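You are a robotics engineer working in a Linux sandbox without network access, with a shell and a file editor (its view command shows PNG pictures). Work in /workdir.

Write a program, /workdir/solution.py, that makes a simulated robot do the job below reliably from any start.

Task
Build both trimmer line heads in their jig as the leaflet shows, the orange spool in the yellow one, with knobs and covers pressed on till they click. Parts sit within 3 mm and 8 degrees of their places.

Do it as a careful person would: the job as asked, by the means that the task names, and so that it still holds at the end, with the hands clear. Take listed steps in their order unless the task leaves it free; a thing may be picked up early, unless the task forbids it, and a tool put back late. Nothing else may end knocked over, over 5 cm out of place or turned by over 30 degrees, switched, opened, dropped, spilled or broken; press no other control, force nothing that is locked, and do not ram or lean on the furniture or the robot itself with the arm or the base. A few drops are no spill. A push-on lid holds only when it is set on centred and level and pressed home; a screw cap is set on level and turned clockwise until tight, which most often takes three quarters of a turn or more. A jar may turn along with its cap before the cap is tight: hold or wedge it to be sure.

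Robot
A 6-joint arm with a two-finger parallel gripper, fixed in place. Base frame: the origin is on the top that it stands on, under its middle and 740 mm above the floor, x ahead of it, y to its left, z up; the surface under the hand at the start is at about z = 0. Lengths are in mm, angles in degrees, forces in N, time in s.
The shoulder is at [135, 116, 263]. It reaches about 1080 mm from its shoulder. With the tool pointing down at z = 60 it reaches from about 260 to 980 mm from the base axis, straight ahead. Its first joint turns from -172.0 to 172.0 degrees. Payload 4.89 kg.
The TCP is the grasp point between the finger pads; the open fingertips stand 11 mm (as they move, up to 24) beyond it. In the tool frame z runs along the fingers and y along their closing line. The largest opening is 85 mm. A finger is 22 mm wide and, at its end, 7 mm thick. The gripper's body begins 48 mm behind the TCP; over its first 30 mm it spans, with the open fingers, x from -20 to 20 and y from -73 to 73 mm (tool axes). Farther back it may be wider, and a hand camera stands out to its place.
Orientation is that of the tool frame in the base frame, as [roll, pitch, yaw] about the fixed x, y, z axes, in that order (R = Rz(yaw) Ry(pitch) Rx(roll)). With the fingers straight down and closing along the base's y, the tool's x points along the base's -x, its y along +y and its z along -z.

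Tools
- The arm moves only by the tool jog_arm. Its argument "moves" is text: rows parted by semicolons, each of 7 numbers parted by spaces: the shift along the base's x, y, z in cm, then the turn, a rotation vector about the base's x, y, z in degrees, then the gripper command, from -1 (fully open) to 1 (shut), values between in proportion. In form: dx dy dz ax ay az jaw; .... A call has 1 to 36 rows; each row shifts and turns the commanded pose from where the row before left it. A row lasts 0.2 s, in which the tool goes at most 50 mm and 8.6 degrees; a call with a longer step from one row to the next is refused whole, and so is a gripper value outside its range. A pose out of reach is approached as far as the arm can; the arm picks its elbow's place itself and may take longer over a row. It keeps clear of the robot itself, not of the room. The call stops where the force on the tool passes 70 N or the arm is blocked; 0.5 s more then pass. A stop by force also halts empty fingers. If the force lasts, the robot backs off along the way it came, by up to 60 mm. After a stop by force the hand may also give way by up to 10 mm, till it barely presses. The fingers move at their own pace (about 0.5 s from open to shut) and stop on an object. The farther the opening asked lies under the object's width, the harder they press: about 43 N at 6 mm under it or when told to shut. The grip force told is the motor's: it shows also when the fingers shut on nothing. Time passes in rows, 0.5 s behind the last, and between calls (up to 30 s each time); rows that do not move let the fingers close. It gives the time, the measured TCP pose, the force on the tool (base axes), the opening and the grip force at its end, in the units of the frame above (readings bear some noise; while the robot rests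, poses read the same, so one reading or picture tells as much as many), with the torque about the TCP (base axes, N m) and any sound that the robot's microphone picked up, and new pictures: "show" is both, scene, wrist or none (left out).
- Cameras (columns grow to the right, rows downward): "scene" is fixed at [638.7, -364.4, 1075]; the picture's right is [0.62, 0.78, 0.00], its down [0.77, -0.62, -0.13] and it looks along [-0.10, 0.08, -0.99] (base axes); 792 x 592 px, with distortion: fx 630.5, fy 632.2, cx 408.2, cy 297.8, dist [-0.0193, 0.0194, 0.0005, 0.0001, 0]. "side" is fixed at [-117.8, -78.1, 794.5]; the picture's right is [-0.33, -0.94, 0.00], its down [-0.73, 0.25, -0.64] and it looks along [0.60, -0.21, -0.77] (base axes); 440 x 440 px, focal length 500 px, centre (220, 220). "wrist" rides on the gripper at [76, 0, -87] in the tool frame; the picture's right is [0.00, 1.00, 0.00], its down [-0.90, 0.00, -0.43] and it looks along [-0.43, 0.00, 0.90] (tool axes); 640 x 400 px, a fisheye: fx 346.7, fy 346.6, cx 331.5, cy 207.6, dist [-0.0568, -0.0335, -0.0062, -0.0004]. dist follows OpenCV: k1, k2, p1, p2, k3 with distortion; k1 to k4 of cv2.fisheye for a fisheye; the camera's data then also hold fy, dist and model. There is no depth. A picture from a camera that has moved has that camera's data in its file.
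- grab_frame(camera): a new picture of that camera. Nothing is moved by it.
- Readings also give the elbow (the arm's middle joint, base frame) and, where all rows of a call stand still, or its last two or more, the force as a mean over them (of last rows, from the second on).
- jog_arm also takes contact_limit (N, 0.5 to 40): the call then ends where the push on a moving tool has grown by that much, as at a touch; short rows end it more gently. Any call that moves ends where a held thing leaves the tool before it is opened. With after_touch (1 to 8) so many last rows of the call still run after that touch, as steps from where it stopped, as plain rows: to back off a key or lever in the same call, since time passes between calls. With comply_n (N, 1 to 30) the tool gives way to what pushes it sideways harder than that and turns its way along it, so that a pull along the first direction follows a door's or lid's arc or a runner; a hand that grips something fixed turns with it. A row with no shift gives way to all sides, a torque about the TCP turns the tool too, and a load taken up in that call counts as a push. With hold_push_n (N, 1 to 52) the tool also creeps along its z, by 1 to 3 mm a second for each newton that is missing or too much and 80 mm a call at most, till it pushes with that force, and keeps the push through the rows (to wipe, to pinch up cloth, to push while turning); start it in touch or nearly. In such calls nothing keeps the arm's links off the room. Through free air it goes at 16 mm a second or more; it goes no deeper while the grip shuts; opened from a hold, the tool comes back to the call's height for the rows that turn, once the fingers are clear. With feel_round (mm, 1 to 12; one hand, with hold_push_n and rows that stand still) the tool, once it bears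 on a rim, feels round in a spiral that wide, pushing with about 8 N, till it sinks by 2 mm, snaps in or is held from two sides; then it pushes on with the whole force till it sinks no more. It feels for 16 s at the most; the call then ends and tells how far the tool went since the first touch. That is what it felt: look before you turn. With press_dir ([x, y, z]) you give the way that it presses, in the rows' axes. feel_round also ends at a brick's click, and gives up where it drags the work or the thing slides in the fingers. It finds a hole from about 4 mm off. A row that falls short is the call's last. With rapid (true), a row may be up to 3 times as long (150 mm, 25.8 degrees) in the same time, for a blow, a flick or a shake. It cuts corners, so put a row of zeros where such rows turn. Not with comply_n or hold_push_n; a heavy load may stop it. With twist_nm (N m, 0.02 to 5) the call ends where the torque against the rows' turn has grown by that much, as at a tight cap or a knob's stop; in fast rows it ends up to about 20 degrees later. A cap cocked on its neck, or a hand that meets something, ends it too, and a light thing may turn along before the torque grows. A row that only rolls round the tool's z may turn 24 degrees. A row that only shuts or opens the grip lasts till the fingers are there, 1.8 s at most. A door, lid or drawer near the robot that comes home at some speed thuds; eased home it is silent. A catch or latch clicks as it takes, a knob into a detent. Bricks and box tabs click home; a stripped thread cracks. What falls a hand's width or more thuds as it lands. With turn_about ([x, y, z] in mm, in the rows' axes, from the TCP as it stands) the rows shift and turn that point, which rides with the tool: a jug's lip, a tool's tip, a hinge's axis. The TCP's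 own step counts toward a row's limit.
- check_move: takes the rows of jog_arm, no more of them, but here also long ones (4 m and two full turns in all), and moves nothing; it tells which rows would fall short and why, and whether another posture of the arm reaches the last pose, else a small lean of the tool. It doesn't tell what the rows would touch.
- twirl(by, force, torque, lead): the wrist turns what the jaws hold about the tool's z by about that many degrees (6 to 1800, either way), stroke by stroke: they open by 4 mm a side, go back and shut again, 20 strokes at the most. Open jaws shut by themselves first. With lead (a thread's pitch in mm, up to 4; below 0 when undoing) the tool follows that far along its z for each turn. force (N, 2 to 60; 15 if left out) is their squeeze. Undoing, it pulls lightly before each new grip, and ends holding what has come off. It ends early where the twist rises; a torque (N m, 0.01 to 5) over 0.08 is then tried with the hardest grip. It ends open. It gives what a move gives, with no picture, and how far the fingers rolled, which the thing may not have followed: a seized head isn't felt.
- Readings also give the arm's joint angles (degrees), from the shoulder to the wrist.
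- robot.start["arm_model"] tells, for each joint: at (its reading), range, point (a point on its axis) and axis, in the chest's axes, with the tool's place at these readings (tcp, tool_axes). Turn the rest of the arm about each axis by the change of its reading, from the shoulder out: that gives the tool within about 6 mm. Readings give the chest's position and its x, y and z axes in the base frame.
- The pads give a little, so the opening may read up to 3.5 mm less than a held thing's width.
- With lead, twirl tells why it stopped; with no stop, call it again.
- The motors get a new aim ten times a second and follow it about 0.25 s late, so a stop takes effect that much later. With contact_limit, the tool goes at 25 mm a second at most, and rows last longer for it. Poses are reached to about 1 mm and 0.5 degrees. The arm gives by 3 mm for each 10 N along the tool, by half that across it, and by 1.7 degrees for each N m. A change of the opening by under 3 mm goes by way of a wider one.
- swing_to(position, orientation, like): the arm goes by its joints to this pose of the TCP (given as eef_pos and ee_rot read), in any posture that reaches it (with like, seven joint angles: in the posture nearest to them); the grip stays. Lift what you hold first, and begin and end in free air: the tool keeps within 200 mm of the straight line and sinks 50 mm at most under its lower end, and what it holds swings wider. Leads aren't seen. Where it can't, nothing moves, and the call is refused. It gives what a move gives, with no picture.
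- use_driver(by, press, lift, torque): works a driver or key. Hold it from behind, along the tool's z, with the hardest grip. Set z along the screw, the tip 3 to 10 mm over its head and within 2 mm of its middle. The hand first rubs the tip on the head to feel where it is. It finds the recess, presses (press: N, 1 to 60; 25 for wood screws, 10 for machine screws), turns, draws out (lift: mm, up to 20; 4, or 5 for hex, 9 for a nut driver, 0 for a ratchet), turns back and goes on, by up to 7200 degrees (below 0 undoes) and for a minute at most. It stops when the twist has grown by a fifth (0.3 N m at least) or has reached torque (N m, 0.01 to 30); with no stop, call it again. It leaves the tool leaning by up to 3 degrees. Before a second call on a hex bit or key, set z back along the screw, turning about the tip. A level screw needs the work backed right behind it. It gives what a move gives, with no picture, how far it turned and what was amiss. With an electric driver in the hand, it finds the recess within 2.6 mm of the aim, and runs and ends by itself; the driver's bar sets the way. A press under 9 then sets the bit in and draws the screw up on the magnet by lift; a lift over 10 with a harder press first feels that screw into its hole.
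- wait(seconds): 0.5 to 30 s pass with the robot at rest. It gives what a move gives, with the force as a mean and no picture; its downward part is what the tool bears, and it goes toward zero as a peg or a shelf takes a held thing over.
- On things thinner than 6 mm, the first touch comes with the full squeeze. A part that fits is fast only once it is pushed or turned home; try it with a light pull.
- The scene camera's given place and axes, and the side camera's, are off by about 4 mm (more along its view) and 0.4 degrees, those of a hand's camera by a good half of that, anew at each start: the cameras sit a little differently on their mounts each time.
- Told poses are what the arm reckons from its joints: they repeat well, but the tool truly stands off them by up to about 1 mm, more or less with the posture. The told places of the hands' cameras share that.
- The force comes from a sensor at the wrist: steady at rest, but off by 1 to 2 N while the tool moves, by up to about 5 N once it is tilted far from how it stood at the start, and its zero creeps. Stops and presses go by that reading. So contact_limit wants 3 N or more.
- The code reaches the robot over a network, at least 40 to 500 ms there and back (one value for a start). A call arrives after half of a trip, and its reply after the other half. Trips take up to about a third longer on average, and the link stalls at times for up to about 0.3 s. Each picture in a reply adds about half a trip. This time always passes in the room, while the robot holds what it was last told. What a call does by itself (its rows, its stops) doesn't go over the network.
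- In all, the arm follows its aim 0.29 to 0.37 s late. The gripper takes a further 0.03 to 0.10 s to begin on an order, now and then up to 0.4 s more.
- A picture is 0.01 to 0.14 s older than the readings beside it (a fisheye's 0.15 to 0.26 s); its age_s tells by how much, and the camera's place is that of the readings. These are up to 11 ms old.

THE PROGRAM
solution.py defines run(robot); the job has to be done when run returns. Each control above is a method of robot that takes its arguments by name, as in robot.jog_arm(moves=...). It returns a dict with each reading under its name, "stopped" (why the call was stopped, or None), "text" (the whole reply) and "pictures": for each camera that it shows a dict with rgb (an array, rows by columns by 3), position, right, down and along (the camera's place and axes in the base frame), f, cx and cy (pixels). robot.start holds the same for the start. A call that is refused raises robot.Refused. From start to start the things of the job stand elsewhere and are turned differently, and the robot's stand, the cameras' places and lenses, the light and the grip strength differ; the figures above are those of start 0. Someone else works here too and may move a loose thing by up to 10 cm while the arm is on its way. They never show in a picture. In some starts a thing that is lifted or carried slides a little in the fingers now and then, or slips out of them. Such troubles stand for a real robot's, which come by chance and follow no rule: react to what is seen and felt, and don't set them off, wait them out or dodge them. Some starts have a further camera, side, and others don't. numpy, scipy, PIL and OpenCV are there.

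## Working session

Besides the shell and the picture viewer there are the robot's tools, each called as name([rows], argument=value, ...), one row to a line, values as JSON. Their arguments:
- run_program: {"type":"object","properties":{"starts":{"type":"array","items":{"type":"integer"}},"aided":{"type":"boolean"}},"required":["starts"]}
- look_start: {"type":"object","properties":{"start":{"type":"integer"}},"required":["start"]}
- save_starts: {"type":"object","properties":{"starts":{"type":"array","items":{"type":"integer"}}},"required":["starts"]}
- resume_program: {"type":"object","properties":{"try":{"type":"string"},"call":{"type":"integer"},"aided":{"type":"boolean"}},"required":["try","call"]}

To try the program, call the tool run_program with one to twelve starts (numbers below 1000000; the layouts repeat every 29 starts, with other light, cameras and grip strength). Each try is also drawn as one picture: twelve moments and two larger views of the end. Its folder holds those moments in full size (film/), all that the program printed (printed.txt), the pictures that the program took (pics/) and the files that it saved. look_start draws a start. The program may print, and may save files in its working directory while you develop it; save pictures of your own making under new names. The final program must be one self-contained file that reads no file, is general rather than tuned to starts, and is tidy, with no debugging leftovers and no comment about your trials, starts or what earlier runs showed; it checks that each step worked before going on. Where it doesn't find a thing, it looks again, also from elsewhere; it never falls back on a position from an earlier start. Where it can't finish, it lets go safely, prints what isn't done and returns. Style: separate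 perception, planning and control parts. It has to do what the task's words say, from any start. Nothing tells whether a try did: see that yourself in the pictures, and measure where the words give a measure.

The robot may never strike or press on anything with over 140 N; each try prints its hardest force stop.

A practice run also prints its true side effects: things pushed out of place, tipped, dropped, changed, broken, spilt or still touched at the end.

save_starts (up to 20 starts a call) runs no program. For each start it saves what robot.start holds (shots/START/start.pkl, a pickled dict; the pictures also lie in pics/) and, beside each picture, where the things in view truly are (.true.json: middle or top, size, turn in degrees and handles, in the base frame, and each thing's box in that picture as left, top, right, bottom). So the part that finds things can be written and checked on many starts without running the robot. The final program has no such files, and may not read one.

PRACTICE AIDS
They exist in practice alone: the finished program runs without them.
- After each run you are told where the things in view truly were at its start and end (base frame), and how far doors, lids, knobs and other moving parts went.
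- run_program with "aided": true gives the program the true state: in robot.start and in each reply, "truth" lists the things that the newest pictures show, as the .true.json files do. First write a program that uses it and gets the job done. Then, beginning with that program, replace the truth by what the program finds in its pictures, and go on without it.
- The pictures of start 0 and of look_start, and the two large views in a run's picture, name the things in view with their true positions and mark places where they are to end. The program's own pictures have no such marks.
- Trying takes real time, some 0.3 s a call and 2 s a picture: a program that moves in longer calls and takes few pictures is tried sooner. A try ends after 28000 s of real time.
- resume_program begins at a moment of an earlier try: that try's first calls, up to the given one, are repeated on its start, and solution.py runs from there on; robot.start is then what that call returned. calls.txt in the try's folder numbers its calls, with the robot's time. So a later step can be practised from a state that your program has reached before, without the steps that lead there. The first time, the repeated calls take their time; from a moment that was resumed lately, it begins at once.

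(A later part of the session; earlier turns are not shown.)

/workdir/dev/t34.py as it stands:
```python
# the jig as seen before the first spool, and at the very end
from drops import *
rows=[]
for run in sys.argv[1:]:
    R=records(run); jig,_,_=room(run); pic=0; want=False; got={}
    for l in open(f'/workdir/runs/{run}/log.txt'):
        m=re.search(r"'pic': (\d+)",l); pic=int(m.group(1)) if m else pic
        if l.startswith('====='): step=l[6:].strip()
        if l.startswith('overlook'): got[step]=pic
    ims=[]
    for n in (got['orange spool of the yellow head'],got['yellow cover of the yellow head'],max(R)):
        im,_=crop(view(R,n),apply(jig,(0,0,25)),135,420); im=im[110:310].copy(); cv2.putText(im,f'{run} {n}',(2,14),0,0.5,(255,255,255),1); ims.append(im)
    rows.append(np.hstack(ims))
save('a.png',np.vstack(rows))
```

run_program(starts=[2058,2054,2050,2057,2031,2033,2053,2040,2042,2048,2052,2087], aided=false)

```text
start 2058: the program ran to its end; ended at 711 s after 421 calls; force stops 0; side effects: none; picture: runs/047_start2058/film.png
truly, at the start (base frame, mm): line eyelet middle [693.0, -470.0, 8.0], turned -66.0 degrees; line eyelet middle [759.0, -593.0, 8.0], turned 26.0 degrees; yellow housing middle [688.0, -204.0, 17.0], turned -127.0 degrees; coil spring middle [504.0, -387.0, 8.0], turned -151.0 degrees; orange line spool middle [914.0, -306.0, 20.0], turned 98.0 degrees; line eyelet middle [322.0, -385.0, 8.0], turned -88.0 degrees; line eyelet middle [270.0, -407.0, 8.0], turned 133.0 degrees; red housing middle [505.0, -128.0, 17.0], turned 67.0 degrees; coil spring middle [238.0, -178.0, 8.0], turned -19.0 degrees; green line spool middle [292.0, -299.0, 20.0], turned -142.0 degrees; bump knob middle [755.0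, -436.0, 12.0], turned -86.0 degrees; yellow cover middle [595.0, -451.0, 10.0], turned -180.0 degrees; bump knob middle [368.0, -207.0, 12.0], turned -160.0 degrees; red cover middle [401.0, -454.0, 10.0], turned 174.0 degrees
truly, at the end (base frame, mm): line eyelet middle [608.0, -300.0, 31.0], turned 0.0 degrees; line eyelet middle [393.0, -299.0, 31.0], turned 0.0 degrees; yellow housing middle [569.0, -300.0, 27.0], turned 180.0 degrees; coil spring middle [569.0, -300.0, 22.0], turned 134.0 degrees; orange line spool middle [569.0, -300.0, 38.0], turned 100.0 degrees; line eyelet middle [530.0, -299.0, 31.0], turned 0.0 degrees; line eyelet middle [472.0, -300.0, 31.0], turned 179.0 degrees; red housing middle [432.0, -300.0, 27.0], turned 0.0 degrees; coil spring middle [433.0, -299.0, 22.0], turned -35.0 degrees; green line spool middle [433.0, -300.0, 38.0], turned 164.0 degrees; bump knob middle [569.0, -300.0, 56.0], turned -131.0 degrees; yellow cover middle [569.0, -300.0, 49.0], turned 134.0 degrees; bump knob middle [433.0, -300.0, 56.0], turned -79.0 degrees; red cover middle [432.0, -300.0, 49.0], turned 124.0 degrees; line head leaflet middle [486.0, -620.0, 133.0], turned -179.0 degrees
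Trying again with the eyelet of the yellow head: the eyelet has slipped out.
Both heads are built.

start 2054: the program ran to its end; ended at 677 s after 386 calls; force stops 0; side effects: none; picture: runs/047_start2054/film.png
truly, at the start (base frame, mm): line eyelet middle [716.0, -278.0, 8.0], turned -90.0 degrees; line eyelet middle [861.0, -413.0, 8.0], turned 59.0 degrees; yellow housing middle [868.0, -296.0, 17.0], turned -178.0 degrees; coil spring middle [821.0, -157.0, 8.0], turned -15.0 degrees; orange line spool middle [824.0, -592.0, 20.0], turned 167.0 degrees; line eyelet middle [184.0, -344.0, 8.0], turned -130.0 degrees; line eyelet middle [251.0, -211.0, 8.0], turned -59.0 degrees; red housing middle [585.0, -141.0, 17.0], turned -17.0 degrees; coil spring middle [422.0, -175.0, 8.0], turned 90.0 degrees; green line spool middle [236.0, -558.0, 20.0], turned -76.0 degrees; bump knob middle [767.0, -42.0, 12.0], turned 18.0 degrees; yellow cover middle [638.0, -449.0, 10.0], turned -1.0 degrees; bump knob middle [489.0, -127.0, 12.0], turned 103.0 degrees; red cover middle [459.0, -436.0, 10.0], turned -76.0 degrees
truly, at the end (base frame, mm): line eyelet middle [658.0, -300.0, 31.0], turned 179.0 degrees; line eyelet middle [580.0, -299.0, 31.0], turned 0.0 degrees; yellow housing middle [619.0, -300.0, 27.0], turned 180.0 degrees; coil spring middle [482.0, -300.0, 22.0], turned -61.0 degrees; orange line spool middle [619.0, -300.0, 38.0], turned 79.0 degrees; line eyelet middle [443.0, -299.0, 31.0], turned 179.0 degrees; red housing middle [482.0, -299.0, 27.0], turned -1.0 degrees; coil spring middle [619.0, -300.0, 22.0], turned 180.0 degrees; green line spool middle [482.0, -299.0, 38.0], turned -108.0 degrees; bump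 knob middle [482.0, -299.0, 56.0], turned 17.0 degrees; yellow cover middle [619.0, -300.0, 49.0], turned -46.0 degrees; bump knob middle [619.0, -300.0, 56.0], turned 56.0 degrees; red cover middle [482.0, -299.0, 49.0], turned -124.0 degrees; line head leaflet middle [531.0, -618.0, 133.0], turned 179.0 degrees
Both heads are built.

start 2050: the program ran to its end; ended at 718 s after 430 calls; force stops 0; side effects: none; picture: runs/047_start2050/film.png
truly, at the start (base frame, mm): line eyelet middle [620.0, -129.0, 8.0], turned -33.0 degrees; line eyelet middle [758.0, -328.0, 8.0], turned -133.0 degrees; yellow housing middle [839.0, -189.0, 17.0], turned -67.0 degrees; coil spring middle [807.0, -310.0, 8.0], turned -13.0 degrees; orange line spool middle [509.0, -148.0, 20.0], turned -176.0 degrees; line eyelet middle [289.0, -196.0, 8.0], turned 58.0 degrees; line eyelet middle [373.0, -332.0, 8.0], turned 66.0 degrees; red housing middle [297.0, -328.0, 17.0], turned 177.0 degrees; coil spring middle [253.0, -121.0, 8.0], turned 145.0 degrees; green line spool middle [359.0, -203.0, 20.0], turned -135.0 degrees; bump knob middle [824.0, -545.0, 12.0], turned -166.0 degrees; yellow cover middle [645.0, -436.0, 10.0], turned -15.0 degrees; bump knob middle [298.0, -446.0, 12.0], turned 110.0 degrees; red cover middle [466.0, -435.0, 10.0], turned 178.0 degrees
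truly, at the end (base frame, mm): line eyelet middle [578.0, -300.0, 31.0], turned 0.0 degrees; line eyelet middle [443.0, -301.0, 31.0], turned 180.0 degrees; yellow housing middle [618.0, -300.0, 27.0], turned 0.0 degrees; coil spring middle [618.0, -300.0, 22.0], turned -58.0 degrees; orange line spool middle [617.0, -299.0, 38.0], turned -87.0 degrees; line eyelet middle [521.0, -300.0, 31.0], turned 1.0 degrees; line eyelet middle [657.0, -300.0, 31.0], turned -1.0 degrees; red housing middle [482.0, -300.0, 27.0], turned -179.0 degrees; coil spring middle [481.0, -301.0, 22.0], turned 70.0 degrees; green line spool middle [482.0, -300.0, 38.0], turned -175.0 degrees; bump knob middle [482.0, -300.0, 56.0], turned -178.0 degrees; yellow cover middle [618.0, -300.0, 49.0], turned -62.0 degrees; bump knob middle [617.0, -299.0, 56.0], turned 63.0 degrees; red cover middle [482.0, -300.0, 49.0], turned 137.0 degrees; line head leaflet middle [549.0, -612.0, 133.0], turned 178.0 degrees
Trying again with the eyelet of the yellow head: the eyelet has moved.
Trying again with the eyelet of the red head: the eyelet does not sit in the fingers as it did.
Both heads are built.

start 2057: the program ran to its end; ended at 703 s after 433 calls; force stops 0; side effects: none; picture: runs/047_start2057/film.png
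truly, at the start (base frame, mm): line eyelet middle [963.0, -187.0, 8.0], turned 168.0 degrees; line eyelet middle [853.0, -300.0, 8.0], turned 65.0 degrees; yellow housing middle [839.0, -526.0, 17.0], turned -4.0 degrees; coil spring middle [861.0, -220.0, 8.0], turned 79.0 degrees; orange line spool middle [780.0, -339.0, 20.0], turned 124.0 degrees; line eyelet middle [239.0, -324.0, 8.0], turned -146.0 degrees; line eyelet middle [368.0, -139.0, 8.0], turned 152.0 degrees; red housing middle [261.0, -123.0, 17.0], turned 178.0 degrees; coil spring middle [208.0, -383.0, 8.0], turned -3.0 degrees; green line spool middle [377.0, -278.0, 20.0], turned 78.0 degrees; bump knob middle [747.0, -95.0, 12.0], turned -25.0 degrees; yellow cover middle [651.0, -427.0, 10.0], turned -19.0 degrees; bump knob middle [154.0, -308.0, 12.0], turned -150.0 degrees; red cover middle [428.0, -440.0, 10.0], turned 173.0 degrees
truly, at the end (base frame, mm): line eyelet middle [443.0, -299.0, 31.0], turned -179.0 degrees; line eyelet middle [521.0, -300.0, 31.0], turned 0.0 degrees; yellow housing middle [618.0, -300.0, 27.0], turned 0.0 degrees; coil spring middle [619.0, -300.0, 22.0], turned 79.0 degrees; orange line spool middle [618.0, -300.0, 38.0], turned 79.0 degrees; line eyelet middle [579.0, -300.0, 31.0], turned 180.0 degrees; line eyelet middle [658.0, -300.0, 31.0], turned -179.0 degrees; red housing middle [482.0, -300.0, 27.0], turned -180.0 degrees; coil spring middle [481.0, -300.0, 22.0], turned -73.0 degrees; green line spool middle [482.0, -299.0, 38.0], turned 84.0 degrees; bump knob middle [618.0, -300.0, 56.0], turned -66.0 degrees; yellow cover middle [618.0, -300.0, 49.0], turned 57.0 degrees; bump knob middle [482.0, -299.0, 56.0], turned 153.0 degrees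; red cover middle [482.0, -300.0, 49.0], turned 125.0 degrees; line head leaflet middle [495.0, -618.0, 133.0], turned 179.0 degrees
Trying again with the eyelet of the red head: the eyelet has moved.
Trying again with the spring of the red head: the spring does not sit in the fingers as it did.
Both heads are built.

start 2031: the program ran to its end; ended at 711 s after 374 calls; force stops 0; side effects: none; picture: runs/047_start2031/film.png
truly, at the start (base frame, mm): line eyelet middle [851.0, -398.0, 8.0], turned 63.0 degrees; line eyelet middle [605.0, -443.0, 8.0], turned 179.0 degrees; yellow housing middle [681.0, -136.0, 17.0], turned -15.0 degrees; coil spring middle [722.0, -403.0, 8.0], turned 22.0 degrees; orange line spool middle [774.0, -282.0, 20.0], turned -83.0 degrees; line eyelet middle [162.0, -350.0, 8.0], turned -65.0 degrees; line eyelet middle [346.0, -352.0, 8.0], turned 152.0 degrees; red housing middle [373.0, -151.0, 17.0], turned -154.0 degrees; coil spring middle [369.0, -258.0, 8.0], turned -71.0 degrees; green line spool middle [272.0, -370.0, 20.0], turned 108.0 degrees; bump knob middle [861.0, -501.0, 12.0], turned 47.0 degrees; yellow cover middle [516.0, -120.0, 10.0], turned -128.0 degrees; bump knob middle [255.0, -540.0, 12.0], turned 172.0 degrees; red cover middle [464.0, -429.0, 10.0], turned 116.0 degrees
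truly, at the end (base frame, mm): line eyelet middle [522.0, -300.0, 31.0], turned 0.0 degrees; line eyelet middle [658.0, -300.0, 31.0], turned 180.0 degrees; yellow housing middle [619.0, -300.0, 27.0], turned 0.0 degrees; coil spring middle [619.0, -300.0, 22.0], turned 111.0 degrees; orange line spool middle [619.0, -300.0, 38.0], turned -128.0 degrees; line eyelet middle [444.0, -300.0, 31.0], turned 0.0 degrees; line eyelet middle [580.0, -299.0, 31.0], turned -180.0 degrees; red housing middle [483.0, -300.0, 27.0], turned 180.0 degrees; coil spring middle [483.0, -300.0, 22.0], turned -39.0 degrees; green line spool middle [483.0, -300.0, 38.0], turned 58.0 degrees; bump knob middle [619.0, -300.0, 56.0], turned -44.0 degrees; yellow cover middle [619.0, -300.0, 49.0], turned -176.0 degrees; bump knob middle [483.0, -300.0, 56.0], turned 151.0 degrees; red cover middle [483.0, -300.0, 49.0], turned -158.0 degrees; line head leaflet middle [537.0, -604.0, 133.0], turned -180.0 degrees
Both heads are built.

start 2033: the program ran to its end; ended at 668 s after 414 calls; force stops 0; side effects: none; picture: runs/047_start2033/film.png
truly, at the start (base frame, mm): line eyelet middle [642.0, -182.0, 8.0], turned 14.0 degrees; line eyelet middle [558.0, -187.0, 8.0], turned -13.0 degrees; yellow housing middle [758.0, -56.0, 17.0], turned -67.0 degrees; coil spring middle [822.0, -321.0, 8.0], turned 6.0 degrees; orange line spool middle [915.0, -240.0, 20.0], turned 31.0 degrees; line eyelet middle [249.0, -191.0, 8.0], turned 39.0 degrees; line eyelet middle [156.0, -338.0, 8.0], turned -166.0 degrees; red housing middle [355.0, -284.0, 17.0], turned -144.0 degrees; coil spring middle [218.0, -301.0, 8.0], turned 2.0 degrees; green line spool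 middle [466.0, -144.0, 20.0], turned 57.0 degrees; bump knob middle [901.0, -472.0, 12.0], turned 39.0 degrees; yellow cover middle [762.0, -418.0, 10.0], turned 24.0 degrees; bump knob middle [262.0, -473.0, 12.0], turned -102.0 degrees; red cover middle [422.0, -438.0, 10.0], turned -156.0 degrees
truly, at the end (base frame, mm): line eyelet middle [658.0, -300.0, 31.0], turned 0.0 degrees; line eyelet middle [579.0, -299.0, 31.0], turned 0.0 degrees; yellow housing middle [618.0, -300.0, 27.0], turned 0.0 degrees; coil spring middle [619.0, -299.0, 22.0], turned -39.0 degrees; orange line spool middle [619.0, -300.0, 38.0], turned 30.0 degrees; line eyelet middle [521.0, -299.0, 31.0], turned 0.0 degrees; line eyelet middle [443.0, -299.0, 31.0], turned 0.0 degrees; red housing middle [482.0, -300.0, 27.0], turned 180.0 degrees; coil spring middle [482.0, -300.0, 22.0], turned 1.0 degrees; green line spool middle [482.0, -299.0, 38.0], turned 15.0 degrees; bump knob middle [619.0, -300.0, 56.0], turned 133.0 degrees; yellow cover middle [618.0, -300.0, 49.0], turned -28.0 degrees; bump knob middle [482.0, -299.0, 56.0], turned -104.0 degrees; red cover middle [482.0, -300.0, 49.0], turned 159.0 degrees; line head leaflet middle [547.0, -628.0, 133.0], turned -179.0 degrees
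Trying again with the yellow housing of the yellow head: the yellow housing does not sit in the fingers as it did.
Trying again with the knob of the yellow head: the knob does not sit in the fingers as it did.
Both heads are built.

start 2053: the program ran to its end; ended at 657 s after 405 calls; force stops 0; side effects: none; picture: runs/047_start2053/film.png
truly, at the start (base frame, mm): line eyelet middle [480.0, -140.0, 8.0], turned 97.0 degrees; line eyelet middle [834.0, -201.0, 8.0], turned 69.0 degrees; yellow housing middle [792.0, -116.0, 17.0], turned -117.0 degrees; coil spring middle [663.0, -75.0, 8.0], turned 132.0 degrees; orange line spool middle [883.0, -446.0, 20.0], turned 158.0 degrees; line eyelet middle [307.0, -325.0, 8.0], turned 64.0 degrees; line eyelet middle [175.0, -278.0, 8.0], turned 173.0 degrees; red housing middle [292.0, -129.0, 17.0], turned 138.0 degrees; coil spring middle [285.0, -231.0, 8.0], turned -150.0 degrees; green line spool middle [454.0, -76.0, 20.0], turned 1.0 degrees; bump knob middle [516.0, -405.0, 12.0], turned 20.0 degrees; yellow cover middle [782.0, -279.0, 10.0], turned 169.0 degrees; bump knob middle [272.0, -470.0, 12.0], turned -123.0 degrees; red cover middle [398.0, -381.0, 10.0], turned 156.0 degrees
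truly, at the end (base frame, mm): line eyelet middle [521.0, -249.0, 31.0], turned 180.0 degrees; line eyelet middle [657.0, -249.0, 31.0], turned 0.0 degrees; yellow housing middle [618.0, -249.0, 27.0], turned 180.0 degrees; coil spring middle [618.0, -249.0, 22.0], turned 86.0 degrees; orange line spool middle [618.0, -250.0, 38.0], turned 113.0 degrees; line eyelet middle [579.0, -249.0, 31.0], turned 0.0 degrees; line eyelet middle [443.0, -249.0, 31.0], turned 180.0 degrees; red housing middle [482.0, -250.0, 27.0], turned -180.0 degrees; coil spring middle [482.0, -250.0, 22.0], turned 165.0 degrees; green line spool middle [482.0, -249.0, 38.0], turned -39.0 degrees; bump knob middle [618.0, -250.0, 56.0], turned 50.0 degrees; yellow cover middle [618.0, -249.0, 49.0], turned 121.0 degrees; bump knob middle [482.0, -249.0, 56.0], turned -142.0 degrees; red cover middle [482.0, -250.0, 49.0], turned 108.0 degrees; line head leaflet middle [545.0, -565.0, 133.0], turned 178.0 degrees
Trying again with the yellow housing of the yellow head: the yellow housing is not where it was seen.
Both heads are built.

start 2040: the program ran to its end; ended at 724 s after 464 calls; force stops 0; side effects: none; picture: runs/047_start2040/film.png
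truly, at the start (base frame, mm): line eyelet middle [420.0, 103.0, 8.0], turned -7.0 degrees; line eyelet middle [604.0, 135.0, 8.0], turned 149.0 degrees; yellow housing middle [457.0, -366.0, 17.0], turned -140.0 degrees; coil spring middle [472.0, 84.0, 8.0], turned 168.0 degrees; orange line spool middle [378.0, 50.0, 20.0], turned -28.0 degrees; line eyelet middle [360.0, -244.0, 8.0], turned 90.0 degrees; line eyelet middle [697.0, -256.0, 8.0], turned -111.0 degrees; red housing middle [660.0, -346.0, 17.0], turned -44.0 degrees; coil spring middle [791.0, -297.0, 8.0], turned 0.0 degrees; green line spool middle [524.0, -524.0, 20.0], turned -165.0 degrees; bump knob middle [282.0, -112.0, 12.0], turned -79.0 degrees; yellow cover middle [587.0, -14.0, 10.0], turned -45.0 degrees; bump knob middle [818.0, -338.0, 12.0], turned 129.0 degrees; red cover middle [663.0, -132.0, 10.0], turned 101.0 degrees; line head leaflet middle [821.0, -14.0, 133.0], turned -47.0 degrees
truly, at the end (base frame, mm): line eyelet middle [551.0, -197.0, 31.0], turned -45.0 degrees; line eyelet middle [606.0, -252.0, 31.0], turned 135.0 degrees; yellow housing middle [482.0, -129.0, 27.0], turned 135.0 degrees; coil spring middle [483.0, -129.0, 22.0], turned 122.0 degrees; orange line spool middle [483.0, -129.0, 38.0], turned -75.0 degrees; line eyelet middle [455.0, -101.0, 31.0], turned 135.0 degrees; line eyelet middle [510.0, -157.0, 31.0], turned -45.0 degrees; red housing middle [578.0, -225.0, 27.0], turned -45.0 degrees; coil spring middle [578.0, -225.0, 22.0], turned 16.0 degrees; green line spool middle [578.0, -225.0, 38.0], turned 64.0 degrees; bump knob middle [483.0, -129.0, 56.0], turned -92.0 degrees; yellow cover middle [482.0, -129.0, 49.0], turned 88.0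 degrees; bump knob middle [578.0, -225.0, 56.0], turned -95.0 degrees; red cover middle [578.0, -225.0, 49.0], turned -139.0 degrees; line head leaflet middle [821.0, -14.0, 133.0], turned -47.0 degrees
Trying again with the eyelet of the yellow head: the eyelet does not sit in the fingers as it did.
Trying again with the green spool of the red head: the green spool has slipped out.
Trying again with the green spool of the red head: the green spool has slipped out.
Trying again with the green spool of the red head: the green spool has slipped out.
Both heads are built.

start 2042: the program ran to its end; ended at 723 s after 398 calls; force stops 0; side effects: none; picture: runs/047_start2042/film.png
truly, at the start (base frame, mm): line eyelet middle [329.0, -247.0, 8.0], turned 100.0 degrees; line eyelet middle [399.0, -124.0, 8.0], turned 17.0 degrees; yellow housing middle [98.0, -464.0, 17.0], turned -59.0 degrees; coil spring middle [473.0, -176.0, 8.0], turned 57.0 degrees; orange line spool middle [225.0, -47.0, 20.0], turned 159.0 degrees; line eyelet middle [315.0, -802.0, 8.0], turned 51.0 degrees; line eyelet middle [447.0, -669.0, 8.0], turned 36.0 degrees; red housing middle [153.0, -651.0, 17.0], turned 2.0 degrees; coil spring middle [456.0, -732.0, 8.0], turned -68.0 degrees; green line spool middle [369.0, -687.0, 20.0], turned 57.0 degrees; bump knob middle [240.0, -176.0, 12.0], turned -122.0 degrees; yellow cover middle [447.0, -288.0, 10.0], turned -82.0 degrees; bump knob middle [255.0, -850.0, 12.0], turned -154.0 degrees; red cover middle [537.0, -788.0, 10.0], turned -10.0 degrees; line head leaflet middle [632.0, -424.0, 133.0], turned -90.0 degrees
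truly, at the end (base frame, mm): line eyelet middle [299.0, -343.0, 31.0], turned 90.0 degrees; line eyelet middle [300.0, -479.0, 31.0], turned 90.0 degrees; yellow housing middle [300.0, -382.0, 27.0], turned -89.0 degrees; coil spring middle [300.0, -382.0, 22.0], turned 56.0 degrees; orange line spool middle [300.0, -382.0, 38.0], turned 103.0 degrees; line eyelet middle [300.0, -421.0, 31.0], turned 91.0 degrees; line eyelet middle [300.0, -558.0, 31.0], turned 90.0 degrees; red housing middle [300.0, -518.0, 27.0], turned 90.0 degrees; coil spring middle [300.0, -518.0, 22.0], turned -84.0 degrees; green line spool middle [300.0, -519.0, 38.0], turned -26.0 degrees; bump knob middle [300.0, -382.0, 56.0], turned -47.0 degrees; yellow cover middle [300.0, -382.0, 49.0], turned 6.0 degrees; bump knob middle [300.0, -519.0, 56.0], turned -81.0 degrees; red cover middle [300.0, -518.0, 49.0], turned 64.0 degrees; line head leaflet middle [632.0, -424.0, 133.0], turned -90.0 degrees
Both heads are built.

start 2048: the program ran to its end; ended at 838 s after 454 calls; force stops 0; side effects: none; picture: runs/047_start2048/film.png
truly, at the start (base frame, mm): line eyelet middle [252.0, -876.0, 8.0], turned -157.0 degrees; line eyelet middle [393.0, -688.0, 8.0], turned -153.0 degrees; yellow housing middle [521.0, -557.0, 17.0], turned 102.0 degrees; coil spring middle [280.0, -786.0, 8.0], turned 80.0 degrees; orange line spool middle [333.0, -744.0, 20.0], turned 23.0 degrees; line eyelet middle [-123.0, -360.0, 8.0], turned -27.0 degrees; line eyelet middle [123.0, -401.0, 8.0], turned -82.0 degrees; red housing middle [302.0, -403.0, 17.0], turned -38.0 degrees; coil spring middle [-143.0, -300.0, 8.0], turned 118.0 degrees; green line spool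 middle [147.0, -287.0, 20.0], turned 34.0 degrees; bump knob middle [369.0, -927.0, 12.0], turned -152.0 degrees; yellow cover middle [133.0, -656.0, 10.0], turned 90.0 degrees; bump knob middle [66.0, -441.0, 12.0], turned -45.0 degrees; red cover middle [17.0, -539.0, 10.0], turned 165.0 degrees
truly, at the end (base frame, mm): line eyelet middle [193.0, -545.0, 31.0], turned 135.0 degrees; line eyelet middle [289.0, -643.0, 31.0], turned 135.0 degrees; yellow housing middle [261.0, -614.0, 27.0], turned 135.0 degrees; coil spring middle [261.0, -615.0, 22.0], turned -10.0 degrees; orange line spool middle [261.0, -615.0, 38.0], turned -23.0 degrees; line eyelet middle [137.0, -490.0, 31.0], turned -45.0 degrees; line eyelet middle [233.0, -587.0, 31.0], turned -45.0 degrees; red housing middle [165.0, -518.0, 27.0], turned -45.0 degrees; coil spring middle [164.0, -518.0, 22.0], turned 87.0 degrees; green line spool middle [165.0, -518.0, 38.0], turned -22.0 degrees; bump knob middle [165.0, -518.0, 56.0], turned 84.0 degrees; yellow cover middle [261.0, -614.0, 49.0], turned -6.0 degrees; bump knob middle [261.0, -615.0, 56.0], turned 10.0 degrees; red cover middle [165.0, -518.0, 49.0], turned 104.0 degrees; line head leaflet middle [-52.0, -745.0, 133.0], turned 138.0 degrees
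Both heads are built.

start 2052: the program ran to its end; ended at 624 s after 371 calls; force stops 0; side effects: none; picture: runs/047_start2052/film.png
truly, at the start (base frame, mm): line eyelet middle [667.0, -433.0, 8.0], turned 57.0 degrees; line eyelet middle [602.0, -172.0, 8.0], turned 64.0 degrees; yellow housing middle [738.0, -129.0, 17.0], turned 47.0 degrees; coil spring middle [728.0, -223.0, 8.0], turned 115.0 degrees; orange line spool middle [854.0, -295.0, 20.0], turned 38.0 degrees; line eyelet middle [320.0, -329.0, 8.0], turned -83.0 degrees; line eyelet middle [280.0, -349.0, 8.0], turned -20.0 degrees; red housing middle [291.0, -213.0, 17.0], turned -8.0 degrees; coil spring middle [176.0, -458.0, 8.0], turned -92.0 degrees; green line spool middle [513.0, -108.0, 20.0], turned 11.0 degrees; bump knob middle [752.0, -442.0, 12.0], turned -35.0 degrees; yellow cover middle [930.0, -465.0, 10.0], turned -56.0 degrees; bump knob middle [363.0, -410.0, 12.0], turned 9.0 degrees; red cover middle [573.0, -433.0, 10.0], turned 99.0 degrees
truly, at the end (base frame, mm): line eyelet middle [658.0, -300.0, 31.0], turned 0.0 degrees; line eyelet middle [579.0, -300.0, 31.0], turned 0.0 degrees; yellow housing middle [619.0, -300.0, 27.0], turned 0.0 degrees; coil spring middle [619.0, -300.0, 22.0], turned 71.0 degrees; orange line spool middle [619.0, -300.0, 38.0], turned -8.0 degrees; line eyelet middle [522.0, -300.0, 31.0], turned 0.0 degrees; line eyelet middle [443.0, -300.0, 31.0], turned 0.0 degrees; red housing middle [483.0, -300.0, 27.0], turned 0.0 degrees; green line spool middle [483.0, -300.0, 38.0], turned -39.0 degrees; bump knob middle [619.0, -300.0, 56.0], turned -76.0 degrees; yellow cover middle [619.0, -300.0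, 49.0], turned -52.0 degrees; bump knob middle [483.0, -300.0, 56.0], turned -31.0 degrees; red cover middle [483.0, -300.0, 49.0], turned 56.0 degrees; line head leaflet middle [550.0, -603.0, 133.0], turned -180.0 degrees
Trying again with the spring of the red head: the spring is not where it was seen.
Trying again with the yellow cover of the yellow head: the yellow cover has moved.
Both heads are built.

start 2087: the program ran to its end; ended at 763 s after 424 calls; force stops 0; side effects: none; picture: runs/047_start2087/film.png
truly, at the start (base frame, mm): line eyelet middle [693.0, -470.0, 8.0], turned -66.0 degrees; line eyelet middle [759.0, -593.0, 8.0], turned 26.0 degrees; yellow housing middle [688.0, -204.0, 17.0], turned -127.0 degrees; coil spring middle [504.0, -387.0, 8.0], turned -151.0 degrees; orange line spool middle [914.0, -306.0, 20.0], turned 98.0 degrees; line eyelet middle [322.0, -385.0, 8.0], turned -88.0 degrees; line eyelet middle [270.0, -407.0, 8.0], turned 133.0 degrees; red housing middle [505.0, -128.0, 17.0], turned 67.0 degrees; coil spring middle [238.0, -178.0, 8.0], turned -19.0 degrees; green line spool middle [292.0, -299.0, 20.0], turned -142.0 degrees; bump knob middle [755.0, -436.0, 12.0], turned -86.0 degrees; yellow cover middle [595.0, -451.0, 10.0], turned -180.0 degrees; bump knob middle [368.0, -207.0, 12.0], turned -160.0 degrees; red cover middle [401.0, -454.0, 10.0], turned 174.0 degrees
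truly, at the end (base frame, mm): line eyelet middle [607.0, -300.0, 31.0], turned 0.0 degrees; line eyelet middle [393.0, -300.0, 31.0], turned -1.0 degrees; yellow housing middle [568.0, -300.0, 27.0], turned -180.0 degrees; coil spring middle [568.0, -300.0, 22.0], turned 119.0 degrees; orange line spool middle [568.0, -300.0, 38.0], turned 98.0 degrees; line eyelet middle [529.0, -300.0, 31.0], turned 0.0 degrees; line eyelet middle [471.0, -301.0, 31.0], turned 179.0 degrees; red housing middle [432.0, -300.0, 27.0], turned 0.0 degrees; coil spring middle [433.0, -300.0, 22.0], turned -38.0 degrees; green line spool middle [433.0, -300.0, 38.0], turned 176.0 degrees; bump knob middle [568.0, -300.0, 56.0], turned -131.0 degrees; yellow cover middle [568.0, -300.0, 49.0], turned 130.0 degrees; bump knob middle [433.0, -300.0, 56.0], turned -85.0 degrees; red cover middle [432.0, -300.0, 49.0], turned 128.0 degrees; line head leaflet middle [486.0, -620.0, 133.0], turned -179.0 degrees
Trying again with the eyelet of the yellow head: the eyelet has slipped out.
Both heads are built.
```

```bash
cd /workdir; ls; python3 dev/summ.py 047 | head -80
```

```text
dev
pics
runs
shots
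solution.py
src
src_011
src_014
src_019
src_024
src_027
src_033
start0
v
047_start2031 placed 14 t 710.20
  151.70 p24 red housing red: 2 checks, off [ 0.32 -0.09] score 0.62 []
  570.80 p82 knob yellow: 2 checks, off [ 0.48 -0.16] score 0.63 []
047_start2033 placed 14 t 667.60
  72.80 p14 yellow housing yellow: TROUBLE the yellow housing does not sit in the fingers as it did
  504.40 p85 knob yellow: TROUBLE the knob does not sit in the fingers as it did
047_start2040 placed 14 t 723.50
  87.10 p16 yellow housing yellow: 2 checks, off [-0.6   0.27] score 0.65 []
  161.50 p34 eyelet yellow: TROUBLE the eyelet does not sit in the fingers as it did
  397.60 p77 green spool red: TROUBLE the green spool has slipped out
  412.90 p81 green spool red: FOUND green spool (True, array([ 572.4, -342.1,   26.2]), 15) []
  445.10 p81 green spool red: TROUBLE the green spool has slipped out
  465.40 p86 green spool red: FOUND green spool (False, array([ 511.8, -345.4,   20. ]), 0) []
  493.50 p89 green spool red: TROUBLE the green spool has slipped out
  511.40 p94 green spool red: FOUND green spool (False, array([ 524.2, -325.6,   20. ]), 0) []
  611.40 p107 knob yellow: 2 checks, off [-0.03  0.09] score 0.62 []
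047_start2042 placed 14 t 722.50
047_start2048 placed 14 t 837.40
  119.90 p19 yellow housing yellow: 3 checks, off [ 0.61 -0.25] score 0.61 []
  167.30 p27 red housing red: 2 checks, off [ 0.57 -0.11] score 0.61 []
  634.30 p89 knob yellow: 2 checks, off [ 0.09 -0.2 ] score 0.63 []
047_start2050 placed 14 t 718.10
  111.20 p19 yellow housing yellow: 2 checks, off [ 0.17 -0.44] score 0.59 []
  176.00 p33 red housing red: 7 checks, off [ 0.35 -0.53] score 0.58 []
  189.90 p36 eyelet yellow: TROUBLE the eyelet has moved
  322.60 p59 eyelet red: TROUBLE the eyelet does not sit in the fingers as it did
  362.50 p65 eyelet red: 2 checks, off [-0.05 -0.68] score 0.59 []
  568.90 p97 knob yellow: 2 checks, off [0.13 0.27] score 0.62 []
047_start2052 placed 14 t 623.30
  319.50 p57 spring red: TROUBLE the spring is not where it was seen
  522.60 p89 yellow cover yellow: TROUBLE the yellow cover has moved
047_start2053 placed 14 t 656.80
  70.60 p14 yellow housing yellow: TROUBLE the yellow housing is not where it was seen
047_start2054 placed 14 t 676.90
  109.80 p18 yellow housing yellow: 2 checks, off [0.49 0.08] score 0.61 []
  554.00 p84 knob yellow: 2 checks, off [ 0.49 -0.14] score 0.62 []
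047_start2057 placed 14 t 703.20
  182.10 p29 red housing red: 2 checks, off [ 0.48 -0.13] score 0.55 []
  303.60 p51 eyelet red: TROUBLE the eyelet has moved
  443.60 p70 spring red: TROUBLE the spring does not sit in the fingers as it did
047_start2058 placed 14 t 710.50
  100.60 p19 yellow housing yellow: 2 checks, off [ 0.28 -0.05] score 0.57 []
  150.60 p30 eyelet yellow: TROUBLE the eyelet has slipped out
  172.60 p35 eyelet yellow: FOUND eyelet (False, array([ 691.9, -469.9,    8.2]), 0) []
  340.10 p60 eyelet red: FOUND eyelet (False, array([ 691.8, -468.3,    8.3]), 0) []
047_start2087 placed 14 t 762.40
  187.90 p35 eyelet yellow: TROUBLE the eyelet has slipped out
  210.70 p40 eyelet yellow: FOUND eyelet (False, array([ 321.4, -388.7,    8.3]), 0) []
  355.60 p59 eyelet red: FOUND eyelet (False, array([ 691.9, -467.7,    8.2]), 0) []
```

```bash
cd /workdir/dev; python3 t34.py 047_start2054 047_start2052; cat build.sh; wc -l ../src/*
```

```text
#!/bin/bash
# usage: build.sh dev [extra.py] | final
cd /workdir
if [ "$1" = final ]; then cat src/*.py | grep -v '#dev$' > solution.py
else cat src/*.py dev/hooks.py ${2:+"$2"} > solution.py; fi
python3 -m py_compile solution.py && wc -l solution.py; rm -rf __pycache__
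  107 ../src/00_head.py
  212 ../src/05_parts.py
  552 ../src/10_perception.py
  400 ../src/20_planning.py
  135 ../src/30_control.py
  186 ../src/35_scout.py
  313 ../src/40_job.py
 1905 total
```

View /workdir/v/a.png

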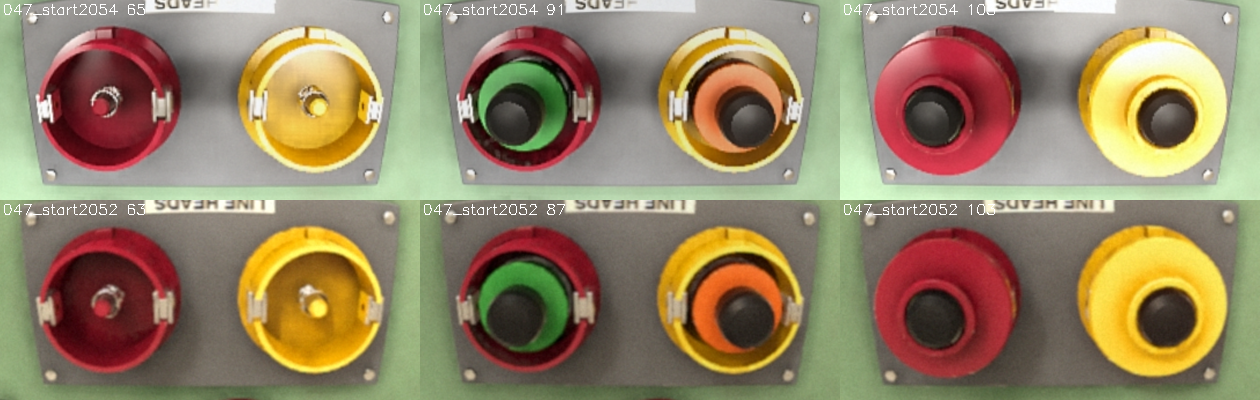

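```bash
cd /workdir; awk '$1>370 && $1<560' runs/047_start2040/log.txt | cut -c1-260 | head -120
```

```text
(no output)
```

```bash
cd /workdir; ls runs/047_start2040; head -5 runs/047_start2040/log.txt | cut -c1-200; grep -n "green spool" runs/047_start2040/log.txt | cut -c1-240 | head -60
```

```text
calls.txt
film
film.png
kept.pkl
log.txt
pics
printed.txt
room.pkl
solution.py
views.pkl
   > 7.30 [565.2, -173.8, 169.8] [179.9, -0.2, 180.0] F [-0.9, 0.3, 0.2] o 85.30 0.00   
   > 8.10 [565.4, -173.9, 169.8] [-180.0, 0.0, 180.0] F [-0.54, 0.1, 0.06] o 85.30 0.00   {'pic': 1}
   > 13.30 [495.6, -69.2, 169.7] [-179.9, -0.1, -45.4] F [0.3, -0.1, 0.1] o 85.30 0.00   
   > 14.20 [495.7, -69.4, 169.7] [-179.9, -0.1, -45.5] F [0.17, -0.35, -0.09] o 85.30 0.10   {'pic': 2}
   > 17.60 [482.2, -127.7, 48.1] [179.9, 0.2, -134.9] F [0.3, -0.2, -0.1] o 85.30 0.10   
486:===== green spool of the red head
496:  stock green spool [ 524.27 -524.4    20.  ] False 0.76 0.93 []
498:grasp green spool direct
501:above green spool (array([ 523.94, -524.49,    0.  ]), np.float64(-0.9912484638959166), 0.8129006821855587) []
502:  stock green spool [ 523.95 -524.51   20.  ] False 0.81 0.57 []
503:  stock green spool [ 523.94 -524.49   20.  ] False 0.81 0.57 []
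505:grasp green spool direct
517:load green spool -135.11 expected at [ 523.93 -524.31   20.82] []
520:TROUBLE the green spool has slipped out
523:===== green spool of the red head
534:standing green spool 0.67
535:FOUND green spool (True, array([ 572.4, -342.1,   26.2]), 15) []
536:  stock green spool [ 572.4  -342.13   26.17] True 0.61 0.00 []
538:grasp green spool (array([ 572.35, -342.75,   28.08]), -95, 0, np.int64(13), np.True_, np.float64(72.0), np.float64(59.0))
544:===== green spool of the red head
546:TROUBLE the green spool has slipped out
550:===== green spool of the red head
563:standing green spool 2.81
564:FOUND green spool (False, array([ 511.8, -345.4,   20. ]), 0) []
565:  stock green spool [ 511.77 -345.42   20.  ] False 0.72 0.63 []
567:grasp green spool direct
571:above green spool (array([ 511.72, -345.67,   -0.  ]), np.float64(-1.326275095296817), 0.7595591427980805) []
572:  stock green spool [ 511.72 -345.67   20.  ] False 0.76 0.57 []
574:grasp green spool direct
586:load green spool -134.86 expected at [ 511.85 -345.61   20.51] []
589:TROUBLE the green spool has slipped out
592:===== green spool of the red head
605:standing green spool 3.20
606:FOUND green spool (False, array([ 524.2, -325.6,   20. ]), 0) []
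607:  stock green spool [ 524.21 -325.64   20.  ] False 0.75 0.63 []
609:grasp green spool direct
612:above green spool (array([ 524.3, -325.8,    0. ]), np.float64(-1.1152985665998172), 0.7513127243636885) []
613:  stock green spool [ 524.3 -325.8   20. ] False 0.75 0.57 []
615:grasp green spool direct
631:load green spool -135.01 expected at [ 524.46 -325.85   20.52] []
635:load green spool -135.01 expected at [ 578.54 -224.8    68.43] []
642:INSERT green spool of the red head short 0.63 off [0.27 0.07] [] []
646:PLACED green spool of the red head [-0.25 -0.08 -0.  ] 1.08 [0.65] [] []
```

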